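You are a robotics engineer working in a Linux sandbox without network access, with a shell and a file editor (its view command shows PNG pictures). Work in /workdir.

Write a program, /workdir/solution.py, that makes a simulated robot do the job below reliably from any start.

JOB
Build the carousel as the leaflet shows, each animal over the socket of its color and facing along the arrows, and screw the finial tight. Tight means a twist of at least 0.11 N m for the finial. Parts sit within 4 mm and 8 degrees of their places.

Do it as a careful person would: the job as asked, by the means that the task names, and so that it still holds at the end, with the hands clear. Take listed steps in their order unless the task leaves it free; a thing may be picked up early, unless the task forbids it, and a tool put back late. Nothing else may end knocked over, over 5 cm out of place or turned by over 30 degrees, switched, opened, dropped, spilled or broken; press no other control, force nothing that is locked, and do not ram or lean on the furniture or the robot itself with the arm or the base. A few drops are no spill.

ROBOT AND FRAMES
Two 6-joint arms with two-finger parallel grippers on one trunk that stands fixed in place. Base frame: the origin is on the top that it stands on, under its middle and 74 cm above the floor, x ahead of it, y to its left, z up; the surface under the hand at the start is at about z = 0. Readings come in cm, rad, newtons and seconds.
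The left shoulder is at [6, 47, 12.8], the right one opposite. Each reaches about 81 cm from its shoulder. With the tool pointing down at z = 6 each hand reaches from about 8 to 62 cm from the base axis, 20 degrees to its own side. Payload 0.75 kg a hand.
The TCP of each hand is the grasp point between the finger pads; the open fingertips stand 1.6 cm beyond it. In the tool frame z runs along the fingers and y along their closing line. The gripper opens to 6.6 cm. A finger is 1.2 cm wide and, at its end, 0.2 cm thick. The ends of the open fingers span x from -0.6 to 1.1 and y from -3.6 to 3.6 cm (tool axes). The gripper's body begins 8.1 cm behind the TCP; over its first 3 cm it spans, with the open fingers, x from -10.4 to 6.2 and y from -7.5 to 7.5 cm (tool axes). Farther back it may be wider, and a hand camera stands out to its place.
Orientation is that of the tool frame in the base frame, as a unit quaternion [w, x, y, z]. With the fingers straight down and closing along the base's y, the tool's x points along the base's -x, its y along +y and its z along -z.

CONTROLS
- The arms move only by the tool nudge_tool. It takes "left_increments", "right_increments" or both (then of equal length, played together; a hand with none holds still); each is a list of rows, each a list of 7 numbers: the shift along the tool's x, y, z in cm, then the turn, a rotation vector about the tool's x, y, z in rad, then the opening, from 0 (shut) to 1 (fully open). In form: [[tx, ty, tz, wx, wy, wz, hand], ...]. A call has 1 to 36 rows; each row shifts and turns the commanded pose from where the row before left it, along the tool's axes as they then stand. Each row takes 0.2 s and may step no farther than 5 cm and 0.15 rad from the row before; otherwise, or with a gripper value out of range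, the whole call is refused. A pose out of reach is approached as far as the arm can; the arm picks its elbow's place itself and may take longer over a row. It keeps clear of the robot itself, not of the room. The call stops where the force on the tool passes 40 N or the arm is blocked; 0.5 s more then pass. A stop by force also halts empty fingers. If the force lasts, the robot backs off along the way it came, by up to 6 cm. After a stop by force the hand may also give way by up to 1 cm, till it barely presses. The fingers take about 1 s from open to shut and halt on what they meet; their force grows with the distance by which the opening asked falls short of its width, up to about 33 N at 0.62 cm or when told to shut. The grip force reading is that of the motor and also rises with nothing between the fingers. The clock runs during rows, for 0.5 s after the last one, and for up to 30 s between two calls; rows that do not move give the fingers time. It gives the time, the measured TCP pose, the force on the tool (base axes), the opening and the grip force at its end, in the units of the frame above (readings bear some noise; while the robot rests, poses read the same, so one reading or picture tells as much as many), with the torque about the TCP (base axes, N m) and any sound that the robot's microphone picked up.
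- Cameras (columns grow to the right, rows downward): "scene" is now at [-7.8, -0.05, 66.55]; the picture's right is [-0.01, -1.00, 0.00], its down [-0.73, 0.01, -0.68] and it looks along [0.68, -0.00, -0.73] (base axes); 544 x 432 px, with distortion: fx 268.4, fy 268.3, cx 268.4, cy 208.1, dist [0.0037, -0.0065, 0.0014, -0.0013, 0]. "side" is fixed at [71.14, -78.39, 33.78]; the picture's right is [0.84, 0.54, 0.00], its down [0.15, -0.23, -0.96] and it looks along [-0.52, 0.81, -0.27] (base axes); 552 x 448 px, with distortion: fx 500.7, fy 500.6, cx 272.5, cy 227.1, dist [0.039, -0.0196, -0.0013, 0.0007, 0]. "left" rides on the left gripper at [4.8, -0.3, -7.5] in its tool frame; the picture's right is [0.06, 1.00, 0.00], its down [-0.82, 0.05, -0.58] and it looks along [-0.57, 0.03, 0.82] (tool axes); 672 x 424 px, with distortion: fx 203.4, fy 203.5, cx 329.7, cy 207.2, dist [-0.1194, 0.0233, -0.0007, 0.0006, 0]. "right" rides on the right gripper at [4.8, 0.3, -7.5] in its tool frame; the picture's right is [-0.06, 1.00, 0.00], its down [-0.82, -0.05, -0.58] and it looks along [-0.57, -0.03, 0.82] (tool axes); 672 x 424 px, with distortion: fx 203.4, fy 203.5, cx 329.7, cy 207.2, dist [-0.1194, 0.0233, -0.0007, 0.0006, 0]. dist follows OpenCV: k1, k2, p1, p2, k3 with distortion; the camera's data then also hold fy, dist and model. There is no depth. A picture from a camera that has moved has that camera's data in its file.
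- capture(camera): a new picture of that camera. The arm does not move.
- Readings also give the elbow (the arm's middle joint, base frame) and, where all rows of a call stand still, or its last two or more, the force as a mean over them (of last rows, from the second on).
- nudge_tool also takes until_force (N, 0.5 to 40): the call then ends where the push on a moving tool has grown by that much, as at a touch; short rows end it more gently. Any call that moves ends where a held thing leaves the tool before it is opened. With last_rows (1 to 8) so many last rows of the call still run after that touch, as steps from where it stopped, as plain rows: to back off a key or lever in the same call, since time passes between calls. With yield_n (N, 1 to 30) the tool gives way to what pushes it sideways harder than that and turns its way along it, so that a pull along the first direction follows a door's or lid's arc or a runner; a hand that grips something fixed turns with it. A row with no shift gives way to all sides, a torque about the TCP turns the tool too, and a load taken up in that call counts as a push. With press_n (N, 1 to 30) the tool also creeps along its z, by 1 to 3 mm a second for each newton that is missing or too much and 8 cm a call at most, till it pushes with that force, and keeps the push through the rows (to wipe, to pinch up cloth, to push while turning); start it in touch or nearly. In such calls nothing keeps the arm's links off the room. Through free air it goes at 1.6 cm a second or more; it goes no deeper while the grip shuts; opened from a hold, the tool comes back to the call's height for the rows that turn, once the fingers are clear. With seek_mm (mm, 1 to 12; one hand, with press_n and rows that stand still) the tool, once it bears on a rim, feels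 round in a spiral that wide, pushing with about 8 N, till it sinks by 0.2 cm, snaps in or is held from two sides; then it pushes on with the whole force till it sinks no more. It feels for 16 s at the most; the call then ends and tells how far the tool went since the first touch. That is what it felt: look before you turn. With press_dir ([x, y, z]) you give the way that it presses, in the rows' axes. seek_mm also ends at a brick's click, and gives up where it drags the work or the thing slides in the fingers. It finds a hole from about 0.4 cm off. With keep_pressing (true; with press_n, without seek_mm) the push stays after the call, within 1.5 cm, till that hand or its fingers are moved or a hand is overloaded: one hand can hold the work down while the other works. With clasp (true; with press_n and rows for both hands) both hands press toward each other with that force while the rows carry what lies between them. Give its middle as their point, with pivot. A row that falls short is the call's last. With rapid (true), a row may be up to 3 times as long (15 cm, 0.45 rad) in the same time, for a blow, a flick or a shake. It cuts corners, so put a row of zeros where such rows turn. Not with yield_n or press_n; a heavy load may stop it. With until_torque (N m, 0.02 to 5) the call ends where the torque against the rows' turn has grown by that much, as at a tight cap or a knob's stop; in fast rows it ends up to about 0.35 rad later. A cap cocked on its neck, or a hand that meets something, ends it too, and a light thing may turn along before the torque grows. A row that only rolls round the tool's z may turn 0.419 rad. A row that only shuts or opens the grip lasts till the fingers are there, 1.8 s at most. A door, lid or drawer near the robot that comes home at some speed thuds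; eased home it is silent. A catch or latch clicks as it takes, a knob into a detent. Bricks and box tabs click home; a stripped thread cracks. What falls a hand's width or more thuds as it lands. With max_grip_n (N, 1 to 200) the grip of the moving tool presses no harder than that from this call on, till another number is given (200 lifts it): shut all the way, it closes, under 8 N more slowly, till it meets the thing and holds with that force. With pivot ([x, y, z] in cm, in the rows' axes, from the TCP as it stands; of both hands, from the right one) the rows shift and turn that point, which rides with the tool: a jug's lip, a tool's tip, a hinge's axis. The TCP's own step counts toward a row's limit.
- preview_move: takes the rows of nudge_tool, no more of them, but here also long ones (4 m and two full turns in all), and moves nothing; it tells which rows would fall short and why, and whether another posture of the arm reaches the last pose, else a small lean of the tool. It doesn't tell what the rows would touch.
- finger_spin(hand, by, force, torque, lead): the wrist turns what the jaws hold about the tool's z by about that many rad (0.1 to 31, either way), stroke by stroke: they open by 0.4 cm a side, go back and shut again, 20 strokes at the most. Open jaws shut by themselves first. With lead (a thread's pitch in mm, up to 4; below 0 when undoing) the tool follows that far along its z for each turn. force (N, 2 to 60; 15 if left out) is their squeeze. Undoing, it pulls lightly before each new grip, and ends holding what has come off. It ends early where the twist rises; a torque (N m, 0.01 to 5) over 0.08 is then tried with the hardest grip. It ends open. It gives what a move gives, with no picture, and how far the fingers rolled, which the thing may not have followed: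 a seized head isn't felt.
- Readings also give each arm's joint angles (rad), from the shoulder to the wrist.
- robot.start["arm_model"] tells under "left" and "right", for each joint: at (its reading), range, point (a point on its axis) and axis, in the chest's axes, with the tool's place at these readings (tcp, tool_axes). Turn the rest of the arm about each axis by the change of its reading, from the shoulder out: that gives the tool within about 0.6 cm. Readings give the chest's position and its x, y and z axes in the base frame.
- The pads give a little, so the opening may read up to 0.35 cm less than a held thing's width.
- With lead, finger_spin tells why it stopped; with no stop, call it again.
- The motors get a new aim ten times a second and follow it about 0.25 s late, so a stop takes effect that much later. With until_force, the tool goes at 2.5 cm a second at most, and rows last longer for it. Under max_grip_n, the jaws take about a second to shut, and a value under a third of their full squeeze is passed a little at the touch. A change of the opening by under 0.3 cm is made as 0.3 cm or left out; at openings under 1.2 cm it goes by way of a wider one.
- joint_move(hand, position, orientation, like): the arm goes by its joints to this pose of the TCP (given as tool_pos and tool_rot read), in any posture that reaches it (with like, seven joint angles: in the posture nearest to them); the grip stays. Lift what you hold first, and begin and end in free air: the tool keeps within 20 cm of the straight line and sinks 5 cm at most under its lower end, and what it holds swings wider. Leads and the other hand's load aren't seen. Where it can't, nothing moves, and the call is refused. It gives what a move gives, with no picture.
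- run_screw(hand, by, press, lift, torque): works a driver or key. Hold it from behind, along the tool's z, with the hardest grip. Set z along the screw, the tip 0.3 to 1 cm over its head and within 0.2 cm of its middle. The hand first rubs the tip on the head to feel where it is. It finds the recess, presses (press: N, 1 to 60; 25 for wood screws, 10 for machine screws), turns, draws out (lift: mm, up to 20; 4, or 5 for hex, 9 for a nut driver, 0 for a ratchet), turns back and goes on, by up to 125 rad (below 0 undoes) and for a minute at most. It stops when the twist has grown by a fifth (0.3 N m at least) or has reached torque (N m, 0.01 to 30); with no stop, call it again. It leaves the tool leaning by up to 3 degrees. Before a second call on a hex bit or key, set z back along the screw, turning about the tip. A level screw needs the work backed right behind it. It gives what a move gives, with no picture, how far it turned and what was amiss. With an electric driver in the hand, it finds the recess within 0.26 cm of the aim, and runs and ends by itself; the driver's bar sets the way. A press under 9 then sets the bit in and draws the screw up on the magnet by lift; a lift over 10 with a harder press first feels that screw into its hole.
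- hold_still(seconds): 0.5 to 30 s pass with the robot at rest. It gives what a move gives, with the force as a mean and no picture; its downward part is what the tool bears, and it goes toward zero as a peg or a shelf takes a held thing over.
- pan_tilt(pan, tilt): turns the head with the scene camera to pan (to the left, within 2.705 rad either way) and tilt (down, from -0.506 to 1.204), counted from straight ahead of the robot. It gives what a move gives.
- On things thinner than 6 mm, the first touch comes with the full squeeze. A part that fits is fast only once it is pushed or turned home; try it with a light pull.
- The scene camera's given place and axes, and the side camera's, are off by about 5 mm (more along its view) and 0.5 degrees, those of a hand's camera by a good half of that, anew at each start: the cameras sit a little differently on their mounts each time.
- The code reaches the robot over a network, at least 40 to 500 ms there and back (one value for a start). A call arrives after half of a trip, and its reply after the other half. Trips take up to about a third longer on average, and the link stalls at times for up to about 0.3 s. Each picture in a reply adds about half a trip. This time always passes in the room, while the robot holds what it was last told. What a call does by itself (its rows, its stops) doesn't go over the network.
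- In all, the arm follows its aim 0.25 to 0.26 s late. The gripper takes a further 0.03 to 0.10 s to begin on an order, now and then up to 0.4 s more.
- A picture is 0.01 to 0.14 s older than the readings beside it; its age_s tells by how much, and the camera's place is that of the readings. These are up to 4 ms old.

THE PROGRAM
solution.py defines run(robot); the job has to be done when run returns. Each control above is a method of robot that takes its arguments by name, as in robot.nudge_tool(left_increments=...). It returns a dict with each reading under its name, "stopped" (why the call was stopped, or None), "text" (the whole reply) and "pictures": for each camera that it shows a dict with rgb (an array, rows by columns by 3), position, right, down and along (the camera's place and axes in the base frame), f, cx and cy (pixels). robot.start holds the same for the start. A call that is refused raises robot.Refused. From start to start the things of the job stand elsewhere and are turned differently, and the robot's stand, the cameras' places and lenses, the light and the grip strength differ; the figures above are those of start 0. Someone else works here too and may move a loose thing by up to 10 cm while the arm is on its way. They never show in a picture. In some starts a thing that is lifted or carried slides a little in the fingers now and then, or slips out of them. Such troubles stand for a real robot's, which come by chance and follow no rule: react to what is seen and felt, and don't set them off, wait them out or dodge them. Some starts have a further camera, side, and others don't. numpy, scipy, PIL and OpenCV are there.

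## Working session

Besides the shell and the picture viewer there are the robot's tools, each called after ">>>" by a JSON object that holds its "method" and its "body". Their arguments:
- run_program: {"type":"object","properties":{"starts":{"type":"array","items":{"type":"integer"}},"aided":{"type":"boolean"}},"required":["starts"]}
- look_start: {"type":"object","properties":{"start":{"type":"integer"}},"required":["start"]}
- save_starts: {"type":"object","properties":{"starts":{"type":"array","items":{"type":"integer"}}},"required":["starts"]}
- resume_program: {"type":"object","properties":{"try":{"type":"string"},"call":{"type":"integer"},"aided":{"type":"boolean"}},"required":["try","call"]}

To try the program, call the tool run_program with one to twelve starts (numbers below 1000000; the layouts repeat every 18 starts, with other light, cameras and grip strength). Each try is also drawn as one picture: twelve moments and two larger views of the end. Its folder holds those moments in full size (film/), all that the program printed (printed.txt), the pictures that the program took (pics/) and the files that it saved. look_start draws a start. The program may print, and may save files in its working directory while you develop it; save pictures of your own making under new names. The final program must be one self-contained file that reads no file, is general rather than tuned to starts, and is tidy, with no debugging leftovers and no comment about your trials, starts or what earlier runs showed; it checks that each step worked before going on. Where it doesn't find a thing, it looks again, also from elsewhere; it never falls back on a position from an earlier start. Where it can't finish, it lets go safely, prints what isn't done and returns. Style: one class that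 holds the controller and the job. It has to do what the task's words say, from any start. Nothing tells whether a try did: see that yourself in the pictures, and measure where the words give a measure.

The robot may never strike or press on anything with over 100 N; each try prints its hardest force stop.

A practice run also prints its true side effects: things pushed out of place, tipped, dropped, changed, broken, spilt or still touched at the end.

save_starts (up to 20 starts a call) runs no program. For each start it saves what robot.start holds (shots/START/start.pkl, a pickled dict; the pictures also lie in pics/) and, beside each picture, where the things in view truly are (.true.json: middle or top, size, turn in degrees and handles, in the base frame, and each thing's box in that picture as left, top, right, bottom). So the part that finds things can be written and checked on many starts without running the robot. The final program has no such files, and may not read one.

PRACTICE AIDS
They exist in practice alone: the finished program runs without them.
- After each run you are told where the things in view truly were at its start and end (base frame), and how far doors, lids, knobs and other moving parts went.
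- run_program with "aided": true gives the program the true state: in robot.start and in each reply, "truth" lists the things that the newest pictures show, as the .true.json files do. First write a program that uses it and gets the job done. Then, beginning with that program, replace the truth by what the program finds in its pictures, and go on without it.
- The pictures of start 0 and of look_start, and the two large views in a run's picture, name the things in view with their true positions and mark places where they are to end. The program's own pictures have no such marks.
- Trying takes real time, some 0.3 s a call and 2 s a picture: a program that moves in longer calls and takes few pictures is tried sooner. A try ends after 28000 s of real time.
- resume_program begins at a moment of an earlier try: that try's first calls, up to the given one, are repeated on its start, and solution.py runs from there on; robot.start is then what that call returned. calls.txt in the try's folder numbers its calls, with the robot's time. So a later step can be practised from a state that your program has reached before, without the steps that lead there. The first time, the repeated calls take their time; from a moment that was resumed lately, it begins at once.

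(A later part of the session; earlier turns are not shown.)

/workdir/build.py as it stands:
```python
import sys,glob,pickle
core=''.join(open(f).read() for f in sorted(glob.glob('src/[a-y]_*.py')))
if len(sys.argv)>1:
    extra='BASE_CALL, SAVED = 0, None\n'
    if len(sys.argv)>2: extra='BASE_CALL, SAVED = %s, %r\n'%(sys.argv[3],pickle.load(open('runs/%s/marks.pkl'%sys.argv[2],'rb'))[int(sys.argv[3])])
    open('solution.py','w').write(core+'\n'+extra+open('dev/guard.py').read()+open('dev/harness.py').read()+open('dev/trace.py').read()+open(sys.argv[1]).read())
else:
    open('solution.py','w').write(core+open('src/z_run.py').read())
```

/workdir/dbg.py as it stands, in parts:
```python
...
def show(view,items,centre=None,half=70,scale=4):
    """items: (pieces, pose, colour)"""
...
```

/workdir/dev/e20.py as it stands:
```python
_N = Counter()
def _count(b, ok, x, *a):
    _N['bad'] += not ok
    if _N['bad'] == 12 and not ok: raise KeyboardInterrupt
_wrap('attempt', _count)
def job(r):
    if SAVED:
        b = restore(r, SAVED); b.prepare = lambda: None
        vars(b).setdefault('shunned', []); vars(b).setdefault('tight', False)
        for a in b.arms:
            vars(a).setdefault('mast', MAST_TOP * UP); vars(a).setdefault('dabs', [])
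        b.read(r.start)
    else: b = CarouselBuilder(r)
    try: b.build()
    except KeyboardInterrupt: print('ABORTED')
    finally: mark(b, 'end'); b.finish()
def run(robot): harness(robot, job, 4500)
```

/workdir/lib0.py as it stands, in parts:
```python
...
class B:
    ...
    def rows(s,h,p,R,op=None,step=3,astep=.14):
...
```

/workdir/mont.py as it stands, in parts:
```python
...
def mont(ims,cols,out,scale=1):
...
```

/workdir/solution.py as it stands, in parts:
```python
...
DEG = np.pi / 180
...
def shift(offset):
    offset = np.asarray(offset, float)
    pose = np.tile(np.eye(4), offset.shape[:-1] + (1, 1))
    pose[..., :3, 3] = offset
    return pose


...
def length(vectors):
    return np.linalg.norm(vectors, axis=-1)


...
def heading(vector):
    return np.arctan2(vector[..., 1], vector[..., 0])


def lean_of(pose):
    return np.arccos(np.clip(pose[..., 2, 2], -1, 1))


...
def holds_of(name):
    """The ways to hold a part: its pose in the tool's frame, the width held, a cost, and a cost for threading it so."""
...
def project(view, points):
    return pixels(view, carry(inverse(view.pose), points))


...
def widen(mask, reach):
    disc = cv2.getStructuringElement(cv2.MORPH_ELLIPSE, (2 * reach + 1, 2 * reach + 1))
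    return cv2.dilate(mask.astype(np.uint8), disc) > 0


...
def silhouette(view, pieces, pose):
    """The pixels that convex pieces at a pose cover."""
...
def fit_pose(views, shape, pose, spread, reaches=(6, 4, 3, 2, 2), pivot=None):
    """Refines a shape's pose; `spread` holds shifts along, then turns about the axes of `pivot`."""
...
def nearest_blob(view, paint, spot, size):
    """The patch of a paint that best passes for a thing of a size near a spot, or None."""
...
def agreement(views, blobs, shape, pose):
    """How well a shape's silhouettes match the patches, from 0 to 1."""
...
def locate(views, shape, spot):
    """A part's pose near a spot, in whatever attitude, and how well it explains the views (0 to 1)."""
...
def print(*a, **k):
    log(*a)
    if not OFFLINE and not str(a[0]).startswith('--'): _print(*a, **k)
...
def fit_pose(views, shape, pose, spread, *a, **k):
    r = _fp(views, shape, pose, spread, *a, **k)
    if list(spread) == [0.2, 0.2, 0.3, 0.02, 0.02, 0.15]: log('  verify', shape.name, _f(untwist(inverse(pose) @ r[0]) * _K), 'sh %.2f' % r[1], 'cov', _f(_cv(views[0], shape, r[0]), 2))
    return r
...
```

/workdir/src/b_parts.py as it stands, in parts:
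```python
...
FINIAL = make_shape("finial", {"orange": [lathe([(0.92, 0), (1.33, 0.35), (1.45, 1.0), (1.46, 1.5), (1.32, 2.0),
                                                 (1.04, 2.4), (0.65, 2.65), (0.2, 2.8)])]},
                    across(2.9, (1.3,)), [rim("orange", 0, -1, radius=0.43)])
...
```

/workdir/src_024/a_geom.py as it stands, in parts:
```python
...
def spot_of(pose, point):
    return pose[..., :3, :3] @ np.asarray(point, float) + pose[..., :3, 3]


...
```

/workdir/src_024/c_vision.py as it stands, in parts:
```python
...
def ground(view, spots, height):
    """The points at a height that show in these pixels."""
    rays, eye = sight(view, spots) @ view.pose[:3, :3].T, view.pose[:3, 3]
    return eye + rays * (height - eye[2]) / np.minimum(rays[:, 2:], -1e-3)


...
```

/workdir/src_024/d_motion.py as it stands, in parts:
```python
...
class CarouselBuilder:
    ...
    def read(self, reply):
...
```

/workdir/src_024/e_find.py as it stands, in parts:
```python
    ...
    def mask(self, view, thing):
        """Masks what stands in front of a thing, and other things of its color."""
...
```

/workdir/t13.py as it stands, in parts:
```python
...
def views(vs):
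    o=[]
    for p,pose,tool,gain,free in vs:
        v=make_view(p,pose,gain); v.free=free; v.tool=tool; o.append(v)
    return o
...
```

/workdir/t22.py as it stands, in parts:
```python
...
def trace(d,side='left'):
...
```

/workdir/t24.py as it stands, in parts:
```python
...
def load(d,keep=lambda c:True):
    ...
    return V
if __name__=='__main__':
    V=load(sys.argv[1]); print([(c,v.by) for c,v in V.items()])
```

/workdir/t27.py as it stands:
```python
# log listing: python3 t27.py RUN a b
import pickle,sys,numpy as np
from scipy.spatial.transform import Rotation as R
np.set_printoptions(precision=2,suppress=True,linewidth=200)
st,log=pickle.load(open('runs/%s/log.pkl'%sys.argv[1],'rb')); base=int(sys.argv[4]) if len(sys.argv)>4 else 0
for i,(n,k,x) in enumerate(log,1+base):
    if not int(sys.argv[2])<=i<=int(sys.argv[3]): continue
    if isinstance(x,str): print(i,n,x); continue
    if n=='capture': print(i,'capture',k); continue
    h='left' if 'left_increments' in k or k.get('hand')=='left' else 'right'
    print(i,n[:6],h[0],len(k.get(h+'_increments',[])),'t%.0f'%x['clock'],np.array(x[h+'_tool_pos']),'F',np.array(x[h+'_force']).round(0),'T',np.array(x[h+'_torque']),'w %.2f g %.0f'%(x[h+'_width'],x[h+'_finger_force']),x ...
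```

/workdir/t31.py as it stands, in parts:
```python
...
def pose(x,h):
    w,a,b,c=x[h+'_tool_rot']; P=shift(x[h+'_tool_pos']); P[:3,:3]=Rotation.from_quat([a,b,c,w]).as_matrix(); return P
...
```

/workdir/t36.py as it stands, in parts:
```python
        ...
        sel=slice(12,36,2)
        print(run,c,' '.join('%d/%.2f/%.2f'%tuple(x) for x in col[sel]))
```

```bash
cd /workdir && cat > t54.py <<'E'
import pickle,re
from solution import *
for side,name,sy in (('right','long bead',-47),('left','rabbit',47)):
    H=holds_of(name); rows=[]
    for tool,i,t in pickle.load(open('runs/027_start10/probe_%s.pkl'%side,'rb')):
        m=re.search(r'\(row (\d+): ([^;]*); short by ([\d.]+) cm',t)
        rows.append((m is not None and 20-int(m[1]),'%s w%.1f r%.1f z%.1f az%4.0f tilt%3.0f %s y%.2f thr %.1f | %s'%(name,H.widths[i],length(tool[:2,3]-[6,sy]),tool[2,3],heading(tool[:3,2])/DEG,np.arccos(-tool[2,2])/DEG,'top' if tool[2,0]>0 else 'low',tool[2,1],H.threading[i],'OK' if not m else m[1]+' '+m[2][-12:]+' '+m[3])))
    for r in sorted(rows)[:22]: print(r[1])
E
python3 t54.py
```

```text
long bead w1.9 r13.0 z2.0 az -88 tilt 23 low y0.00 thr 4.5 | OK
long bead w1.9 r13.1 z2.0 az -88 tilt 30 low y0.00 thr 2.4 | OK
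long bead w1.9 r13.1 z2.2 az -88 tilt 23 low y0.00 thr 4.7 | OK
long bead w1.9 r13.2 z2.0 az -88 tilt 38 low y0.00 thr 1.0 | OK
long bead w1.9 r13.2 z2.2 az -88 tilt 30 low y0.00 thr 2.6 | OK
long bead w1.9 r13.3 z1.9 az -88 tilt 45 low y0.00 thr 0.2 | OK
long bead w1.9 r13.4 z2.2 az -88 tilt 38 low y0.00 thr 1.1 | OK
long bead w1.9 r13.5 z2.0 az -88 tilt 23 low y0.00 thr 3.9 | OK
long bead w1.9 r13.5 z2.1 az -88 tilt 45 low y0.00 thr 0.3 | OK
long bead w1.9 r13.5 z2.2 az-151 tilt 17 low y-0.26 thr inf | OK
long bead w1.9 r13.6 z1.6 az -88 tilt 30 top y0.00 thr inf | OK
long bead w1.9 r13.6 z1.7 az -88 tilt 23 top y-0.00 thr inf | OK
long bead w1.9 r13.6 z2.0 az -88 tilt 23 top y-0.00 thr inf | OK
long bead w1.9 r13.6 z2.0 az -88 tilt 30 low y0.00 thr 2.1 | OK
long bead w1.9 r13.6 z2.0 az -88 tilt 52 low y0.00 thr 0.0 | OK
long bead w1.9 r13.6 z2.2 az -88 tilt 23 low y0.00 thr 4.1 | OK
long bead w1.9 r13.7 z1.5 az -88 tilt 38 top y0.00 thr inf | OK
long bead w1.9 r13.7 z1.9 az -88 tilt 30 top y0.00 thr inf | OK
long bead w1.9 r13.7 z2.0 az -88 tilt 38 low y0.00 thr 0.8 | OK
long bead w1.9 r13.7 z2.2 az -88 tilt 30 low y0.00 thr 2.2 | OK
long bead w1.9 r13.8 z1.7 az -88 tilt 38 top y0.00 thr inf | OK
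long bead w1.9 r13.9 z1.6 az -88 tilt 45 top y0.00 thr inf | OK
rabbit w5.1 r15.6 z1.8 az  99 tilt  0 top y0.00 thr inf | OK
rabbit w5.1 r15.6 z2.0 az  99 tilt  0 top y0.00 thr inf | OK
rabbit w5.1 r15.8 z1.7 az 155 tilt  8 top y0.00 thr inf | OK
rabbit w5.1 r15.8 z2.0 az 155 tilt  8 top y0.00 thr inf | OK
rabbit w5.1 r15.9 z1.9 az 155 tilt 15 top y0.00 thr inf | OK
rabbit w5.1 r16.1 z1.8 az 155 tilt 23 top y0.00 thr inf | OK
rabbit w5.1 r16.2 z1.7 az 155 tilt 30 top y0.00 thr inf | OK
rabbit w5.1 r16.3 z1.6 az 155 tilt 38 top y0.00 thr inf | OK
rabbit w5.1 r16.4 z1.4 az 155 tilt 45 top y0.00 thr inf | OK
rabbit w2.4 r15.5 z1.6 az-115 tilt 38 top y0.00 thr inf | 15 robot's body 1.4
rabbit w2.4 r15.5 z1.8 az-115 tilt 52 low y0.00 thr inf | 15 robot's body 1.2
rabbit w2.4 r15.5 z1.9 az-115 tilt 45 low y0.00 thr inf | 15 robot's body 1.4
rabbit w2.4 r15.5 z2.0 az-115 tilt 38 low y0.00 thr inf | 15 robot's body 1.4
rabbit w2.4 r15.6 z1.4 az-115 tilt 45 top y0.00 thr inf | 15 robot's body 1.4
rabbit w2.4 r15.4 z1.7 az  65 tilt  8 top y0.00 thr inf | 14 robot's body 1.3
rabbit w2.4 r15.4 z1.8 az   2 tilt  0 top y0.00 thr inf | 14 robot's body 1.3
rabbit w2.4 r15.4 z1.8 az  65 tilt  7 low y-0.00 thr inf | 14 robot's body 1.2
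rabbit w2.4 r15.4 z1.8 az  65 tilt 23 top y0.00 thr inf | 14 robot's body 1.3
rabbit w2.4 r15.4 z1.8 az-115 tilt  8 low y0.00 thr inf | 14 robot's body 1.3
rabbit w2.4 r15.4 z1.9 az  65 tilt 15 low y-0.00 thr inf | 14 robot's body 1.2
rabbit w2.4 r15.4 z1.9 az  65 tilt 15 top y0.00 thr inf | 14 robot's body 1.3
rabbit w2.4 r15.4 z1.9 az-115 tilt 15 low y0.00 thr inf | 14 robot's body 1.1
```

```bash
cd /workdir && for r in runs/02[34]_*; do echo "$r: $(sed -n '/^-- finial/,$p' $r/trace.txt | grep 'enter\|mouth' | cut -c1-150 | tr -d '\n' | cut -c1-330)"; done; for r in runs/02[34]_*; do echo "$r: $(sed -n '/^-- finial/,$p' $r/trace.txt | grep ' feel' | head -4 | cut -c11-70 | tr -d '\n')"; done;  python3 t27.py 024_start7 1012 1034 | cut -c1-120; ls runs/024_*/views.pkl | wc -l
```

```text
runs/023_start0:   mouth [-1.9 3.5 0.1] sh 0.67  enter True [-0.7 0.8 1.8] [-0.7 1.8 2.3]
runs/023_start12:   mouth [0.1 0.4 0.2] sh 0.81  enter True [-0.3 1.5 2.0] [-0.6 2.5 1.8]
runs/023_start16:   mouth [-0.9 2.7 -0.1] sh 0.69  enter True [-1.1 0.6 1.7] [-2.2 3.3 2.8]
runs/023_start3:   mouth [0.9 2.4 0.2] sh 0.58  enter True [-1.2 0.2 3.1] [-1.1 1.1 3.1]
runs/023_start4:   mouth [0.5 0.9 -0.4] sh 0.55  enter True [-1.6 -0.9 2.3] [-2.1 -1.4 1.8]
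runs/023_start9:   mouth [-0.4 1.6 -0.0] sh 0.67  enter True [-0.4 0.7 3.1] [-2.0 -1.0 12.8] [-0.5 -2.1 2.9] [-2.2 -3.7 3.3]
runs/024_start1:   mouth [1.0 0.1 -1.3] sh 0.50  enter False [-0.3 -0.5 4.5] [-2.3 -5.3 17.2] [0.6 1.6 4.2] [0.1 0.5 11.4] [1.2 2.6 1.9] [1.3 -0.3 9.4] [0.3 1.5 -2.5] [-1.0 -1.2 3.5] [2.1 0.3 -1.9]  mouth [1.2 0.0 -1.1] sh 0.53
runs/024_start10: 
runs/024_start11:   mouth [0.7 -3.4 -0.2] sh 0.72  enter True [-1.1 1.1 2.4] [-2.2 2.2 2.7]
runs/024_start13:   mouth [1.4 1.2 0.4] sh 0.78  enter False [-0.3 -0.6 4.5] [-1.9 -3.0 16.2] [0.4 -0.3 4.5] [-1.0 -2.1 18.4] [-0.5 1.9 4.6] [-1.0 1.5 14.3] [-1.1 0.0 4.5] [-2.3 -5.0 17.9] [-0.6 -0
runs/024_start14: 
runs/024_start15:   mouth [1.3 -0.9 -0.1] sh 0.63  enter True [0.5 -0.9 3.3] [-0.6 -3.5 14.6] [-2.0 -0.3 3.2] [-4.1 -0.7 3.1]
runs/024_start17:   mouth [0.5 -2.3 0.1] sh 0.63  enter True [1.0 0.1 2.3] [-0.1 -1.0 1.7]
runs/024_start2:   mouth [1.1 0.6 -0.2] sh 0.78  enter True [-0.2 0.6 2.2] [-0.2 2.1 2.0]
runs/024_start5:   mouth [-2.5 3.4 -0.0] sh 0.73  enter True [-0.1 0.2 1.6] [-0.6 1.9 4.4]
runs/024_start6:   mouth [-0.6 -4.0 -1.0] sh 0.60  enter True [-1.2 0.1 3.1] [-2.2 0.3 2.9]
runs/024_start7:   mouth [1.2 -2.7 -0.1] sh 0.56  enter True [-2.0 0.3 5.7] [-3.9 -1.7 11.1] [2.7 1.2 6.6] [4.2 0.8 8.6]
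runs/024_start8:   mouth [0.2 2.2 -1.0] sh 0.73  enter True [-0.8 1.5 1.9] [-2.1 3.9 3.2]
runs/023_start0: 6 [0.8 0.2 -2.0 0.0 1.2 0.0] sh 0.89 w 2.759 [0.1 -0.0 -0.4 -0.0 0.2 -0.0] sh 0.81 w 2.751 [0.0 0.1 -0.1 0.0 -0.4 0.0] sh 0.86 w 2.75
runs/023_start12:  [0.8 0.4 -0.7 0.0 0.5 0.0] sh 0.92 w 2.76 [-0.1 0.1 0.2 -0.0 0.4 -0.0] sh 0.92 w 2.76 [-0.1 -0.1 -0.0 0.0 -0.5 0.0] sh 0.86 w 2.76
runs/023_start16:  [0.4 0.4 -0.7 0.0 0.7 -0.0] sh 0.92 w 2.81 [-0.0 0.1 0.1 -0.0 0.6 -0.0] sh 0.84 w 2.81 [0.1 0.0 -0.2 -0.0 -0.2 -0.0] sh 0.87 w 2.81
runs/023_start3:  [1.5 0.6 -1.0 -0.0 0.3 -0.0] sh 0.92 w 2.77 [0.1 0.1 -0.1 -0.0 0.0 -0.0] sh 0.84 w 2.77 [0.0 -0.1 -0.2 0.0 0.0 -0.0] sh 0.89 w 2.77
runs/023_start4:  [1.1 0.3 0.7 -0.0 -0.2 -0.0] sh 0.93 w 2.79 [-2.0 0.0 2.5 0.0 -1.9 0.0] sh 0.74 w 2.79 [-0.1 0.0 0.3 -0.0 -0.1 -0.0] sh 0.67 w 2.79
runs/023_start9:  [0.2 0.5 -0.6 0.0 0.8 -0.0] sh 0.94 w 2.79 [-0.1 0.1 -0.2 0.0 0.0 0.0] sh 0.90 w 2.79 [0.0 0.0 -0.1 -0.0 -0.8 0.0] sh 0.89 w 2.79
runs/024_start1:  [1.9 0.7 -0.5 -0.1 1.2 0.0] sh 0.93 w 2.76 [0.0 0.1 -0.1 0.0 0.1 0.0] sh 0.94 w 2.76 [0.9 0.6 -1.5 0.0 -21.4 0.0] sh 0.79 w 2.76 [-0.0 0.0 -0.1 0.0 -1.1 0.1] sh 0.85 w 2.76
runs/024_start10: 
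runs/024_start11:  [0.1 0.8 -0.9 -0.1 10.3 -0.0] sh 0.73 w 2.86 [0.3 0.1 -0.4 -0.1 -0.1 0.0] sh 0.72 w 2.86 [-0.8 0.7 -0.9 0.0 1.2 0.0] sh 0.94 w 2.74 [0.0 0.0 -0.1 0.0 0.6 -0.0] sh 0.87 w 2.74
runs/024_start13:  [-1.9 0.5 3.5 -0.0 -1.3 0.0] sh 0.56 w 2.77 [-0.6 -0.1 -3.8 -0.0 9.8 -0.0] sh 0.57 w 2.77 [1.1 0.1 -1.6 0.0 0.6 -0.0] sh 0.91 w 2.77 [0.9 0.2 -2.4 -0.0 1.5 -0.0] sh 0.92 w 2.74
runs/024_start14: 
runs/024_start15:  [-0.8 0.5 -1.3 0.0 -0.9 0.0] sh 0.92 w 2.77 [0.2 0.2 -0.7 0.0 -0.3 0.0] sh 0.92 w 2.77 [0.1 -0.0 -0.3 -0.0 -0.1 0.0] sh 0.82 w 2.77
runs/024_start17:  [-0.0 0.5 -0.3 -0.0 -0.2 0.0] sh 0.58 w 2.77 [0.4 0.1 -0.4 -0.0 -0.3 -0.0] sh 0.85 w 2.77 [0.0 -0.0 0.0 -0.0 -0.0 -0.0] sh 0.90 w 2.77
runs/024_start2:  [0.7 0.8 -1.2 0.0 1.2 0.0] sh 0.89 w 2.77 [0.1 0.1 -0.2 0.0 0.1 0.0] sh 0.93 w 2.77 [-0.1 -0.0 0.0 0.0 -0.2 0.0] sh 0.90 w 2.77
runs/024_start5:  [0.6 0.4 0.5 0.0 -0.1 0.0] sh 0.91 w 2.74 [-0.0 -0.0 -0.2 0.0 0.4 -0.0] sh 0.92 w 2.74 [-0.2 0.0 0.2 0.0 -0.1 0.0] sh 0.89 w 2.74
runs/024_start6:  [0.7 0.6 -0.7 0.0 -0.5 0.0] sh 0.98 w 2.74 [-0.1 0.2 -0.0 0.0 -0.1 0.0] sh 0.92 w 2.74 [0.1 -0.0 -0.0 -0.0 0.0 0.0] sh 0.91 w 2.74
runs/024_start7:  [0.0 0.7 -1.8 0.0 0.8 0.0] sh 0.94 w 2.76 [0.1 -0.0 -0.3 0.0 0.4 0.0] sh 0.95 w 2.76 [-0.7 0.6 -2.0 0.0 1.4 0.0] sh 0.95 w 2.76 [0.1 -0.0 -0.2 0.0 0.3 0.0] sh 0.98 w 2.76
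runs/024_start8:  [-0.4 0.3 0.4 -0.0 -20.8 -0.0] sh 0.76 w 2.81 [-0.1 0.2 0.4 -0.0 -0.8 -0.0] sh 0.75 w 2.81 [-0.4 0.4 0.2 -0.0 0.1 -0.0] sh 0.94 w 2.77 [0.1 0.1 0.0 -0.0 -0.2 0.0] sh 0.94 w 2.77
1012 capture {'camera': 'right'}
1013 nudge_ r 3 t1969 [33.84  3.6  22.68] F [-3. -6. -1.] T [ 0.08 -0.08  0.05] w 2.76 g 34   
1014 nudge_ r 1 t1970 [33.65  3.65 22.37] F [ 2. -0.  4.] T [ 0.05 -0.07  0.02] w 2.76 g 33   
1015 nudge_ r 2 t1972 [33.64  3.68 22.36] F [-0. -2.  6.] T [-0.04 -0.02 -0.01] w 2.76 g 33   
1016 nudge_ r 4 t1973 [33.5   3.86 22.36] F [ 0. -2.  4.] T [ 0.25 -0.12  0.19] w 2.76 g 33   
1017 nudge_ r 3 t1975 [33.44  3.78 22.34] F [1. 2. 5.] T [ 0.17 -0.12  0.17] w 2.76 g 33   
1018 nudge_ r 4 t1977 [33.4   3.76 22.32] F [0. 3. 6.] T [ 0.27 -0.2   0.17] w 2.76 g 33   
1019 nudge_ r 4 t1978 [33.42  3.75 22.32] F [-2. -6. 10.] T [ 0.23 -0.14  0.12] w 2.76 g 33   
1020 nudge_ r 11 t1982 [33.14  4.41 22.24] F [ -2. -12.   0.] T [0.13 0.03 0.16] w 2.76 g 34   
1021 nudge_ r 9 t1984 [33.06  4.37 22.75] F [ 1. 12. -0.] T [-0.05 -0.01 -0.12] w 2.76 g 33   
1022 nudge_ r 11 t1987 [34.    3.42 22.49] F [ 4. 11.  0.] T [-0.19 -0.01 -0.16] w 2.76 g 33   
1023 nudge_ r 1 t1988 [33.74  3.56 22.53] F [ 4. 10.  0.] T [-0.17  0.01 -0.16] w 2.76 g 33   
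1024 nudge_ r 2 t1990 [33.42  3.84 22.5 ] F [-4. -8. -2.] T [ 0.19 -0.05  0.15] w 2.76 g 33   
1025 nudge_ r 2 t1991 [33.38  3.71 22.52] F [ 3. 10.  2.] T [-0.17  0.09 -0.1 ] w 2.76 g 33   
1026 nudge_ r 2 t1992 [33.75  3.6  22.51] F [-4. -9.  1.] T [0.05 0.   0.06] w 2.76 g 33   
1027 nudge_ r 2 t1994 [33.86  3.59 22.54] F [-2. -4.  4.] T [-0.2  -0.03 -0.09] w 2.76 g 33   
1028 nudge_ r 2 t1995 [33.89  3.58 22.53] F [-1. -4.  4.] T [-0.01 -0.08 -0.05] w 2.76 g 33   
1029 nudge_ r 2 t1996 [33.9   3.61 22.52] F [-1. -4.  4.] T [-0.05 -0.05 -0.03] w 2.76 g 33   
1030 nudge_ r 4 t1998 [33.87  3.61 22.53] F [-1. -4.  3.] T [ 0.28 -0.17  0.12] w 2.76 g 33   
1031 nudge_ r 5 t2000 [33.99  3.79 22.43] F [-2. -5. 12.] T [-0.07  0.07 -0.08] w 2.76 g 33   
1032 nudge_ r 12 t2003 [34.11  4.57 22.29] F [ -2. -10.   1.] T [0.11 0.01 0.15] w 2.74 g 33   
1033 nudge_ r 8 t2006 [33.88  4.53 22.51] F [ 3. 13.  0.] T [-0.07  0.09 -0.14] w 2.76 g 34   
1034 nudge_ r 2 t2008 [33.88  4.55 22.67] F [ 2. 11.  0.] T [-0.07  0.12 -0.07] w 4.25 g 0   
12
```

```bash
cd /workdir && for r in 024_start2 024_start5 024_start15; do c=$(sed -n '/^-- finial/,$p' runs/$r/trace.txt | grep release | tail -1 | awk '{print $2}'); echo $r $c; python3 t27.py $r $((c-3)) $((c+1)) | cut -c1-120; done; python3 t27.py 024_start1 872 886 | cut -c1-150
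```

```text
024_start2 850
847 nudge_ l 3 t1380 [34.53  5.3  22.88] F [ 2. -3.  2.] T [-0.11  0.02  0.  ] w 2.77 g 32   
848 nudge_ l 5 t1382 [34.55  5.3  22.68] F [-4.  5. 10.] T [-0.15 -0.04  0.01] w 2.77 g 33   
849 nudge_ l 11 t1385 [34.98  5.25 22.77] F [-8.  9. -0.] T [-0.16 -0.36  0.1 ] w 2.77 g 33   
850 nudge_ l 9 t1387 [34.97  5.3  22.76] F [ 7. -8. -5.] T [-0.09  0.03 -0.01] w 2.77 g 33   
851 nudge_ l 2 t1388 [34.91  5.39 23.37] F [ 1. -1. -4.] T [-0.17 -0.17  0.04] w 4.18 g 0   
024_start5 884
881 nudge_ l 5 t1440 [34.06  5.26 22.56] F [ 2. -3. -3.] T [-0.19 -0.06  0.  ] w 2.74 g 26   
882 nudge_ l 8 t1442 [34.15  5.07 22.19] F [0. 2. 4.] T [0.08 0.19 0.02] w 2.75 g 26   
883 nudge_ l 11 t1445 [34.62  5.08 22.1 ] F [-5.  7. -3.] T [ 0.02 -0.01  0.12] w 2.75 g 26   
884 nudge_ l 10 t1447 [34.55  5.24 22.36] F [ 13. -16.  -2.] T [ 0.09  0.1  -0.03] w 2.75 g 26   
885 nudge_ l 2 t1449 [34.39  5.43 23.44] F [ 1. -1. -4.] T [-0.1  -0.2   0.06] w 4.16 g 0   
024_start15 878
875 nudge_ r 4 t1542 [33.51  4.71 23.11] F [ 5. 11.  0.] T [ 0.2  -0.14  0.03] w 2.77 g 25   
876 nudge_ r 10 t1545 [33.44  4.78 22.68] F [-1. -4.  3.] T [-0.14  0.04 -0.01] w 2.79 g 24   
877 nudge_ r 11 t1548 [33.16  5.42 22.41] F [ -4. -14.  -6.] T [0.16 0.09 0.18] w 2.77 g 26   
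878 nudge_ r 10 t1551 [33.11  5.34 22.44] F [ 7. 24. -1.] T [-0.26  0.07 -0.13] w 2.77 g 25   
879 nudge_ r 2 t1552 [33.17  5.18 23.83] F [ 3. 12.  2.] T [-0.19  0.14 -0.11] w 4.18 g 0   
872 nudge_ r 12 t1501 [35.93  3.43 21.69] F [-8. -7.  8.] T [-0.02 -0.05 -0.09] w 2.76 g 24   
873 nudge_ r 12 t1504 [35.2   2.86 21.2 ] F [ 6.  7. -3.] T [ 0.09 -0.05  0.13] w 2.76 g 24   
874 nudge_ r 4 t1505 [35.15  2.69 22.14] F [ 5.  5. -3.] T [0.08 0.01 0.02] w 2.76 g 24   
875 nudge_ r 11 t1508 [36.09  3.36 23.28] F [-8. -6. -1.] T [ 0.06  0.03 -0.1 ] w 2.76 g 24   
876 nudge_ r 2 t1510 [36.07  3.47 22.21] F [2. 1. 2.] T [-0.12 -0.04  0.21] w 2.76 g 24   
877 nudge_ r 5 t1511 [35.88  3.52 21.7 ] F [ 0. -0.  4.] T [0.13 0.13 0.14] w 2.76 g 24   
878 nudge_ r 4 t1513 [35.9   3.7  21.68] F [-0. -2.  9.] T [0.22 0.19 0.16] w 2.76 g 24   
879 nudge_ r 4 t1515 [35.8   3.56 20.89] F [-4. -5. -0.] T [ 0.04  0.09 -0.1 ] w 0.76 g 24 stopped in row 4 (right hand): the held thing left the tool
880 joint_ r 0 t1516 [35.8   3.56 20.9 ] F [9. 7. 3.] T [0.04 0.21 0.2 ] w 0.76 g 24   
881 nudge_ r 3 t1517 [35.72  3.29 21.25] F [  1.   2. -13.] T [ 0.06 -0.02 -0.22] w 0.72 g 24   
882 nudge_ r 5 t1519 [35.09  2.65 21.38] F [-10.  -9.  -4.] T [0.02 0.05 0.03] w 0.72 g 24 stopped in row 4 (right hand): the force on the tool passed
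883 joint_ r 0 t1520 [35.13  2.74 21.53] F [ -4.  -3. -11.] T [ 0.09 -0.06 -0.16] w 0.70 g 24   
884 nudge_ r 3 t1521 [35.2   2.84 23.49] F [  6.   5. -13.] T [ 0.12  0.02 -0.16] w 0.70 g 24   
885 nudge_ r 3 t1522 [35.09  2.   21.36] F [-8. -6. -3.] T [ 0.04 -0.04 -0.16] w 0.72 g 24 stopped in row 3 (right hand): the force on the tool passed
886 joint_ r 0 t1523 [35.06  2.08 21.36] F [13. 11. -8.] T [-0.07 -0.04  0.19] w 0.70 g 24   
```

```bash
cd /workdir && python3 build.py dev/e20.py && cat > t55.py <<'E'
# collect finial examine view sets and in-hand views
from t24 import *; from solution import *
import re,glob,os
sets=[]; hands=[]
for d in sorted(glob.glob('runs/02[34]_*')):
    if not os.path.exists(d+'/views.pkl'): continue
    T=open(d+'/trace.txt').read(); ex=[(int(m[1]),np.array(m[2].split(),float),int(m[3])) for m in re.finditer(r'examine (\d+) finial -> finial \[(.*?)\] lean (\d+)',T)]
    m=re.search(r'-- finial None call (\d+)',T); c0=int(m[1]) if m else 9999
    V=load(d[5:],lambda c:c>=c0 and c<c0+130 or any(e[0]-8<=c<=e[0] for e in ex)); cs=sorted(V)
    for c,p,lean in ex:
        vs=[V[k] for k in cs if c-8<=k<=c and V[k].by=='views_of']
        out=[]
        for v in vs:
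            t=min((t for t in v.b.things if t.shape is FINIAL),key=lambda t:length(t.pose[:2,3]-p[:2]),default=None)
            if t is None or length(ground(v,[(336,230)],1)[0,:2]-p[:2])>9: continue
            spot=spot_of(t.pose,FINIAL.middle); v.b.mask(v,t); out.append(SimpleNamespace(**{k:x for k,x in vars(v).items() if k not in('b','arm')}))
        sets.append((d[5:],c,lean,spot,out)); print(d,c,lean,[v.call for v in out])
    for k in cs:
        v=V[k]
        if k>=c0 and v.by=='feel' and v.arm.load and v.arm.load.shape is FINIAL:
            hands.append((d[5:],k,v.arm.hold,SimpleNamespace(**{k:x for k,x in vars(v).items() if k not in('b','arm')})))
    del V
for o in [v for s in sets for v in s[4]]+[h[3] for h in hands]: o.rgb=np.float16(o.rgb); o.hsv=np.float16(o.hsv); o.paints={}
pickle.dump((sets,hands),open('fin.pkl','wb'))
E
timeout 570 python3 t55.py; ls -la fin.pkl
```

```text
Traceback (most recent call last):
  File "/workdir/t55.py", line 17, in <module>
    sets.append((d[5:],c,lean,spot,out)); print(d,c,lean,[v.call for v in out])
                              ^^^^
NameError: name 'spot' is not defined. Did you mean: 'spool'?
ls: cannot access 'fin.pkl': No such file or directory
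```

```bash
cd /workdir && sed -i 's/sets.append((d\[5:\],c,lean,spot,out));/out and sets.append((d[5:],c,lean,spot,out));/; s/if t is None or length(ground(v,\[(336,230)\],1)\[0,:2\]-p\[:2\])>9: continue/if t is None or not read_mask(v.free,project(v,[p]),60)[0]: continue/' t55.py && timeout 570 python3 t55.py; ls -la fin.pkl
```

```text
runs/023_start0 493 0 [491, 493]
runs/023_start12 491 0 [489, 491]
runs/023_start16 604 0 [600, 602, 604]
runs/023_start3 678 0 [671, 673, 676, 678]
runs/023_start4 544 0 [542, 544]
runs/023_start9 789 0 [787, 789]
runs/024_start1 334 0 [326, 328, 330, 332, 334]
runs/024_start1 788 79 [786, 788]
runs/024_start11 652 20 [650, 652]
runs/024_start11 765 0 [763, 765]
runs/024_start13 578 61 [576, 578]
runs/024_start13 841 180 [839, 841]
runs/024_start15 547 0 [545, 547]
runs/024_start17 711 90 [706, 709, 711]
runs/024_start2 832 0 [830, 832]
runs/024_start5 54 0 [48, 50, 52, 54]
runs/024_start6 517 0 [515, 517]
runs/024_start7 416 0 [410, 412, 414, 416]
runs/024_start7 979 0 [977, 979]
runs/024_start7 997 76 [995, 997]
runs/024_start8 811 90 [804, 809, 811]
runs/024_start8 831 43 [829, 831]
-rw-r--r-- 1 agent agent 533549701 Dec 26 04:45 fin.pkl
```

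```bash
cd /workdir && cat > t56.py <<'E'
from solution import *; from dbg import *; import pickle
sets,hands=pickle.load(open('fin.pkl','rb'))
def full(v): v=SimpleNamespace(**vars(v)); v.rgb=np.float32(v.rgb); v.hsv=np.float32(v.hsv); v.paints={}; return v
def darkness(view, region, size):
    value=view.hsv[...,2]; disc=cv2.getStructuringElement(cv2.MORPH_ELLIPSE,(size|1,size|1))
    return (1-value/(cv2.morphologyEx(value,cv2.MORPH_CLOSE,disc)+1e-3))*region
if __name__=='__main__':
  ims=[]
  for run,c,lean,spot,vs in sets:
    vs=[full(v) for v in vs]; pose,sc=locate(vs,FINIAL,spot); txt=''
    if pose is None: continue
    mid=spot_of(pose,FINIAL.middle); blobs=[nearest_blob(v,'orange',spot,2.9) for v in vs]; vs,blobs=[v for v,b in zip(vs,blobs) if b is not None],[b for b in blobs if b is not None]
    up,sh=fit_pose(vs,FINIAL,shift(mid-FINIAL.middle),[.5]*3+[1e-4]*3,(6,4,3,2,2))
    for v in vs[-3:]:
        scale=v.focal[0]/length(mid-v.pose[:3,3]); reg=~widen(~(silhouette(v,FINIAL.pieces,pose)&v.free),2); d=darkness(v,reg,int(1.2*scale))
        txt+=' %.2f/%.2f'%(d.max(),(d>.4).sum()/scale**2)
        im=show(v,[],project(v,[mid])[0],30,2); cv2.putText(im,'%s:%d'%(run[2:3]+run[8:],c),(2,12),0,.45,(0,255,255),1); ims.append(im)
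    print(run,c,'lean %3.0f sc %.2f | upright sh %.2f agr %.2f sc %.2f z %.2f'%(lean_of(pose)/DEG,sc,sh,agreement(vs,blobs,FINIAL,up),(sh+agreement(vs,blobs,FINIAL,up))/2,up[2,3]),txt)
  mont(ims,11,'v/a.png')
E
timeout 570 python3 t56.py
```

```text
023_start0 493 lean   4 sc 0.82 | upright sh 0.74 agr 0.87 sc 0.81 z 1.12  0.24/0.00 0.03/0.00
023_start12 491 lean   1 sc 0.92 | upright sh 0.91 agr 0.94 sc 0.92 z -0.01  0.23/0.00 0.03/0.00
023_start16 604 lean   2 sc 0.89 | upright sh 0.86 agr 0.92 sc 0.89 z -0.02  0.36/0.00 0.22/0.00 0.11/0.00
023_start3 678 lean  42 sc 0.75 | upright sh 0.71 agr 0.84 sc 0.78 z 0.06  0.27/0.00 0.09/0.00 0.30/0.00
023_start4 544 lean   2 sc 0.94 | upright sh 0.91 agr 0.95 sc 0.93 z 1.27  0.02/0.00 0.01/0.00
023_start9 789 lean   6 sc 0.84 | upright sh 0.76 agr 0.91 sc 0.83 z 0.04  0.16/0.00 0.46/0.02
024_start1 334 lean   2 sc 0.81 | upright sh 0.76 agr 0.85 sc 0.81 z -0.02  0.11/0.00 0.05/0.00 0.15/0.00
024_start1 788 lean  79 sc 0.77 | upright sh 0.63 agr 0.89 sc 0.76 z -0.06  0.09/0.00 0.15/0.00
024_start11 652 lean  28 sc 0.79 | upright sh 0.70 agr 0.89 sc 0.79 z 0.07  0.39/0.00 0.12/0.00
024_start11 765 lean   1 sc 0.89 | upright sh 0.86 agr 0.91 sc 0.89 z 0.16  0.19/0.00 0.10/0.00
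024_start13 578 lean  62 sc 0.89 | upright sh 0.62 agr 0.92 sc 0.77 z 0.39  0.78/0.56 0.47/0.08
024_start13 841 lean 180 sc 0.92 | upright sh 0.87 agr 0.94 sc 0.90 z 0.46  0.67/0.58 0.87/0.60
024_start15 547 lean   2 sc 0.91 | upright sh 0.89 agr 0.93 sc 0.91 z 1.29  0.09/0.00 0.03/0.00
024_start17 711 lean  88 sc 0.84 | upright sh 0.58 agr 0.90 sc 0.74 z 0.32  0.12/0.00 0.20/0.00
024_start2 832 lean   3 sc 0.87 | upright sh 0.88 agr 0.86 sc 0.87 z 0.01  0.10/0.00 0.14/0.00
024_start5 54 lean   6 sc 0.87 | upright sh 0.79 agr 0.92 sc 0.86 z 0.12  0.31/0.00 0.28/0.00 0.13/0.00
024_start6 517 lean   2 sc 0.93 | upright sh 0.92 agr 0.92 sc 0.92 z 0.03  0.18/0.00 0.18/0.00
024_start7 416 lean   3 sc 0.91 | upright sh 0.89 agr 0.92 sc 0.91 z 1.26  0.11/0.00 0.07/0.00 0.08/0.00
024_start7 979 lean   2 sc 0.88 | upright sh 0.80 agr 0.94 sc 0.87 z 1.29  0.02/0.00 0.02/0.00
024_start7 997 lean  76 sc 0.84 | upright sh 0.72 agr 0.93 sc 0.83 z 1.28  0.01/0.00 0.02/0.00
024_start8 811 lean  88 sc 0.84 | upright sh 0.79 agr 0.88 sc 0.84 z 0.13  0.06/0.00 0.36/0.00
024_start8 831 lean  43 sc 0.87 | upright sh 0.72 agr 0.91 sc 0.81 z 0.26  0.13/0.00 0.13/0.00
```

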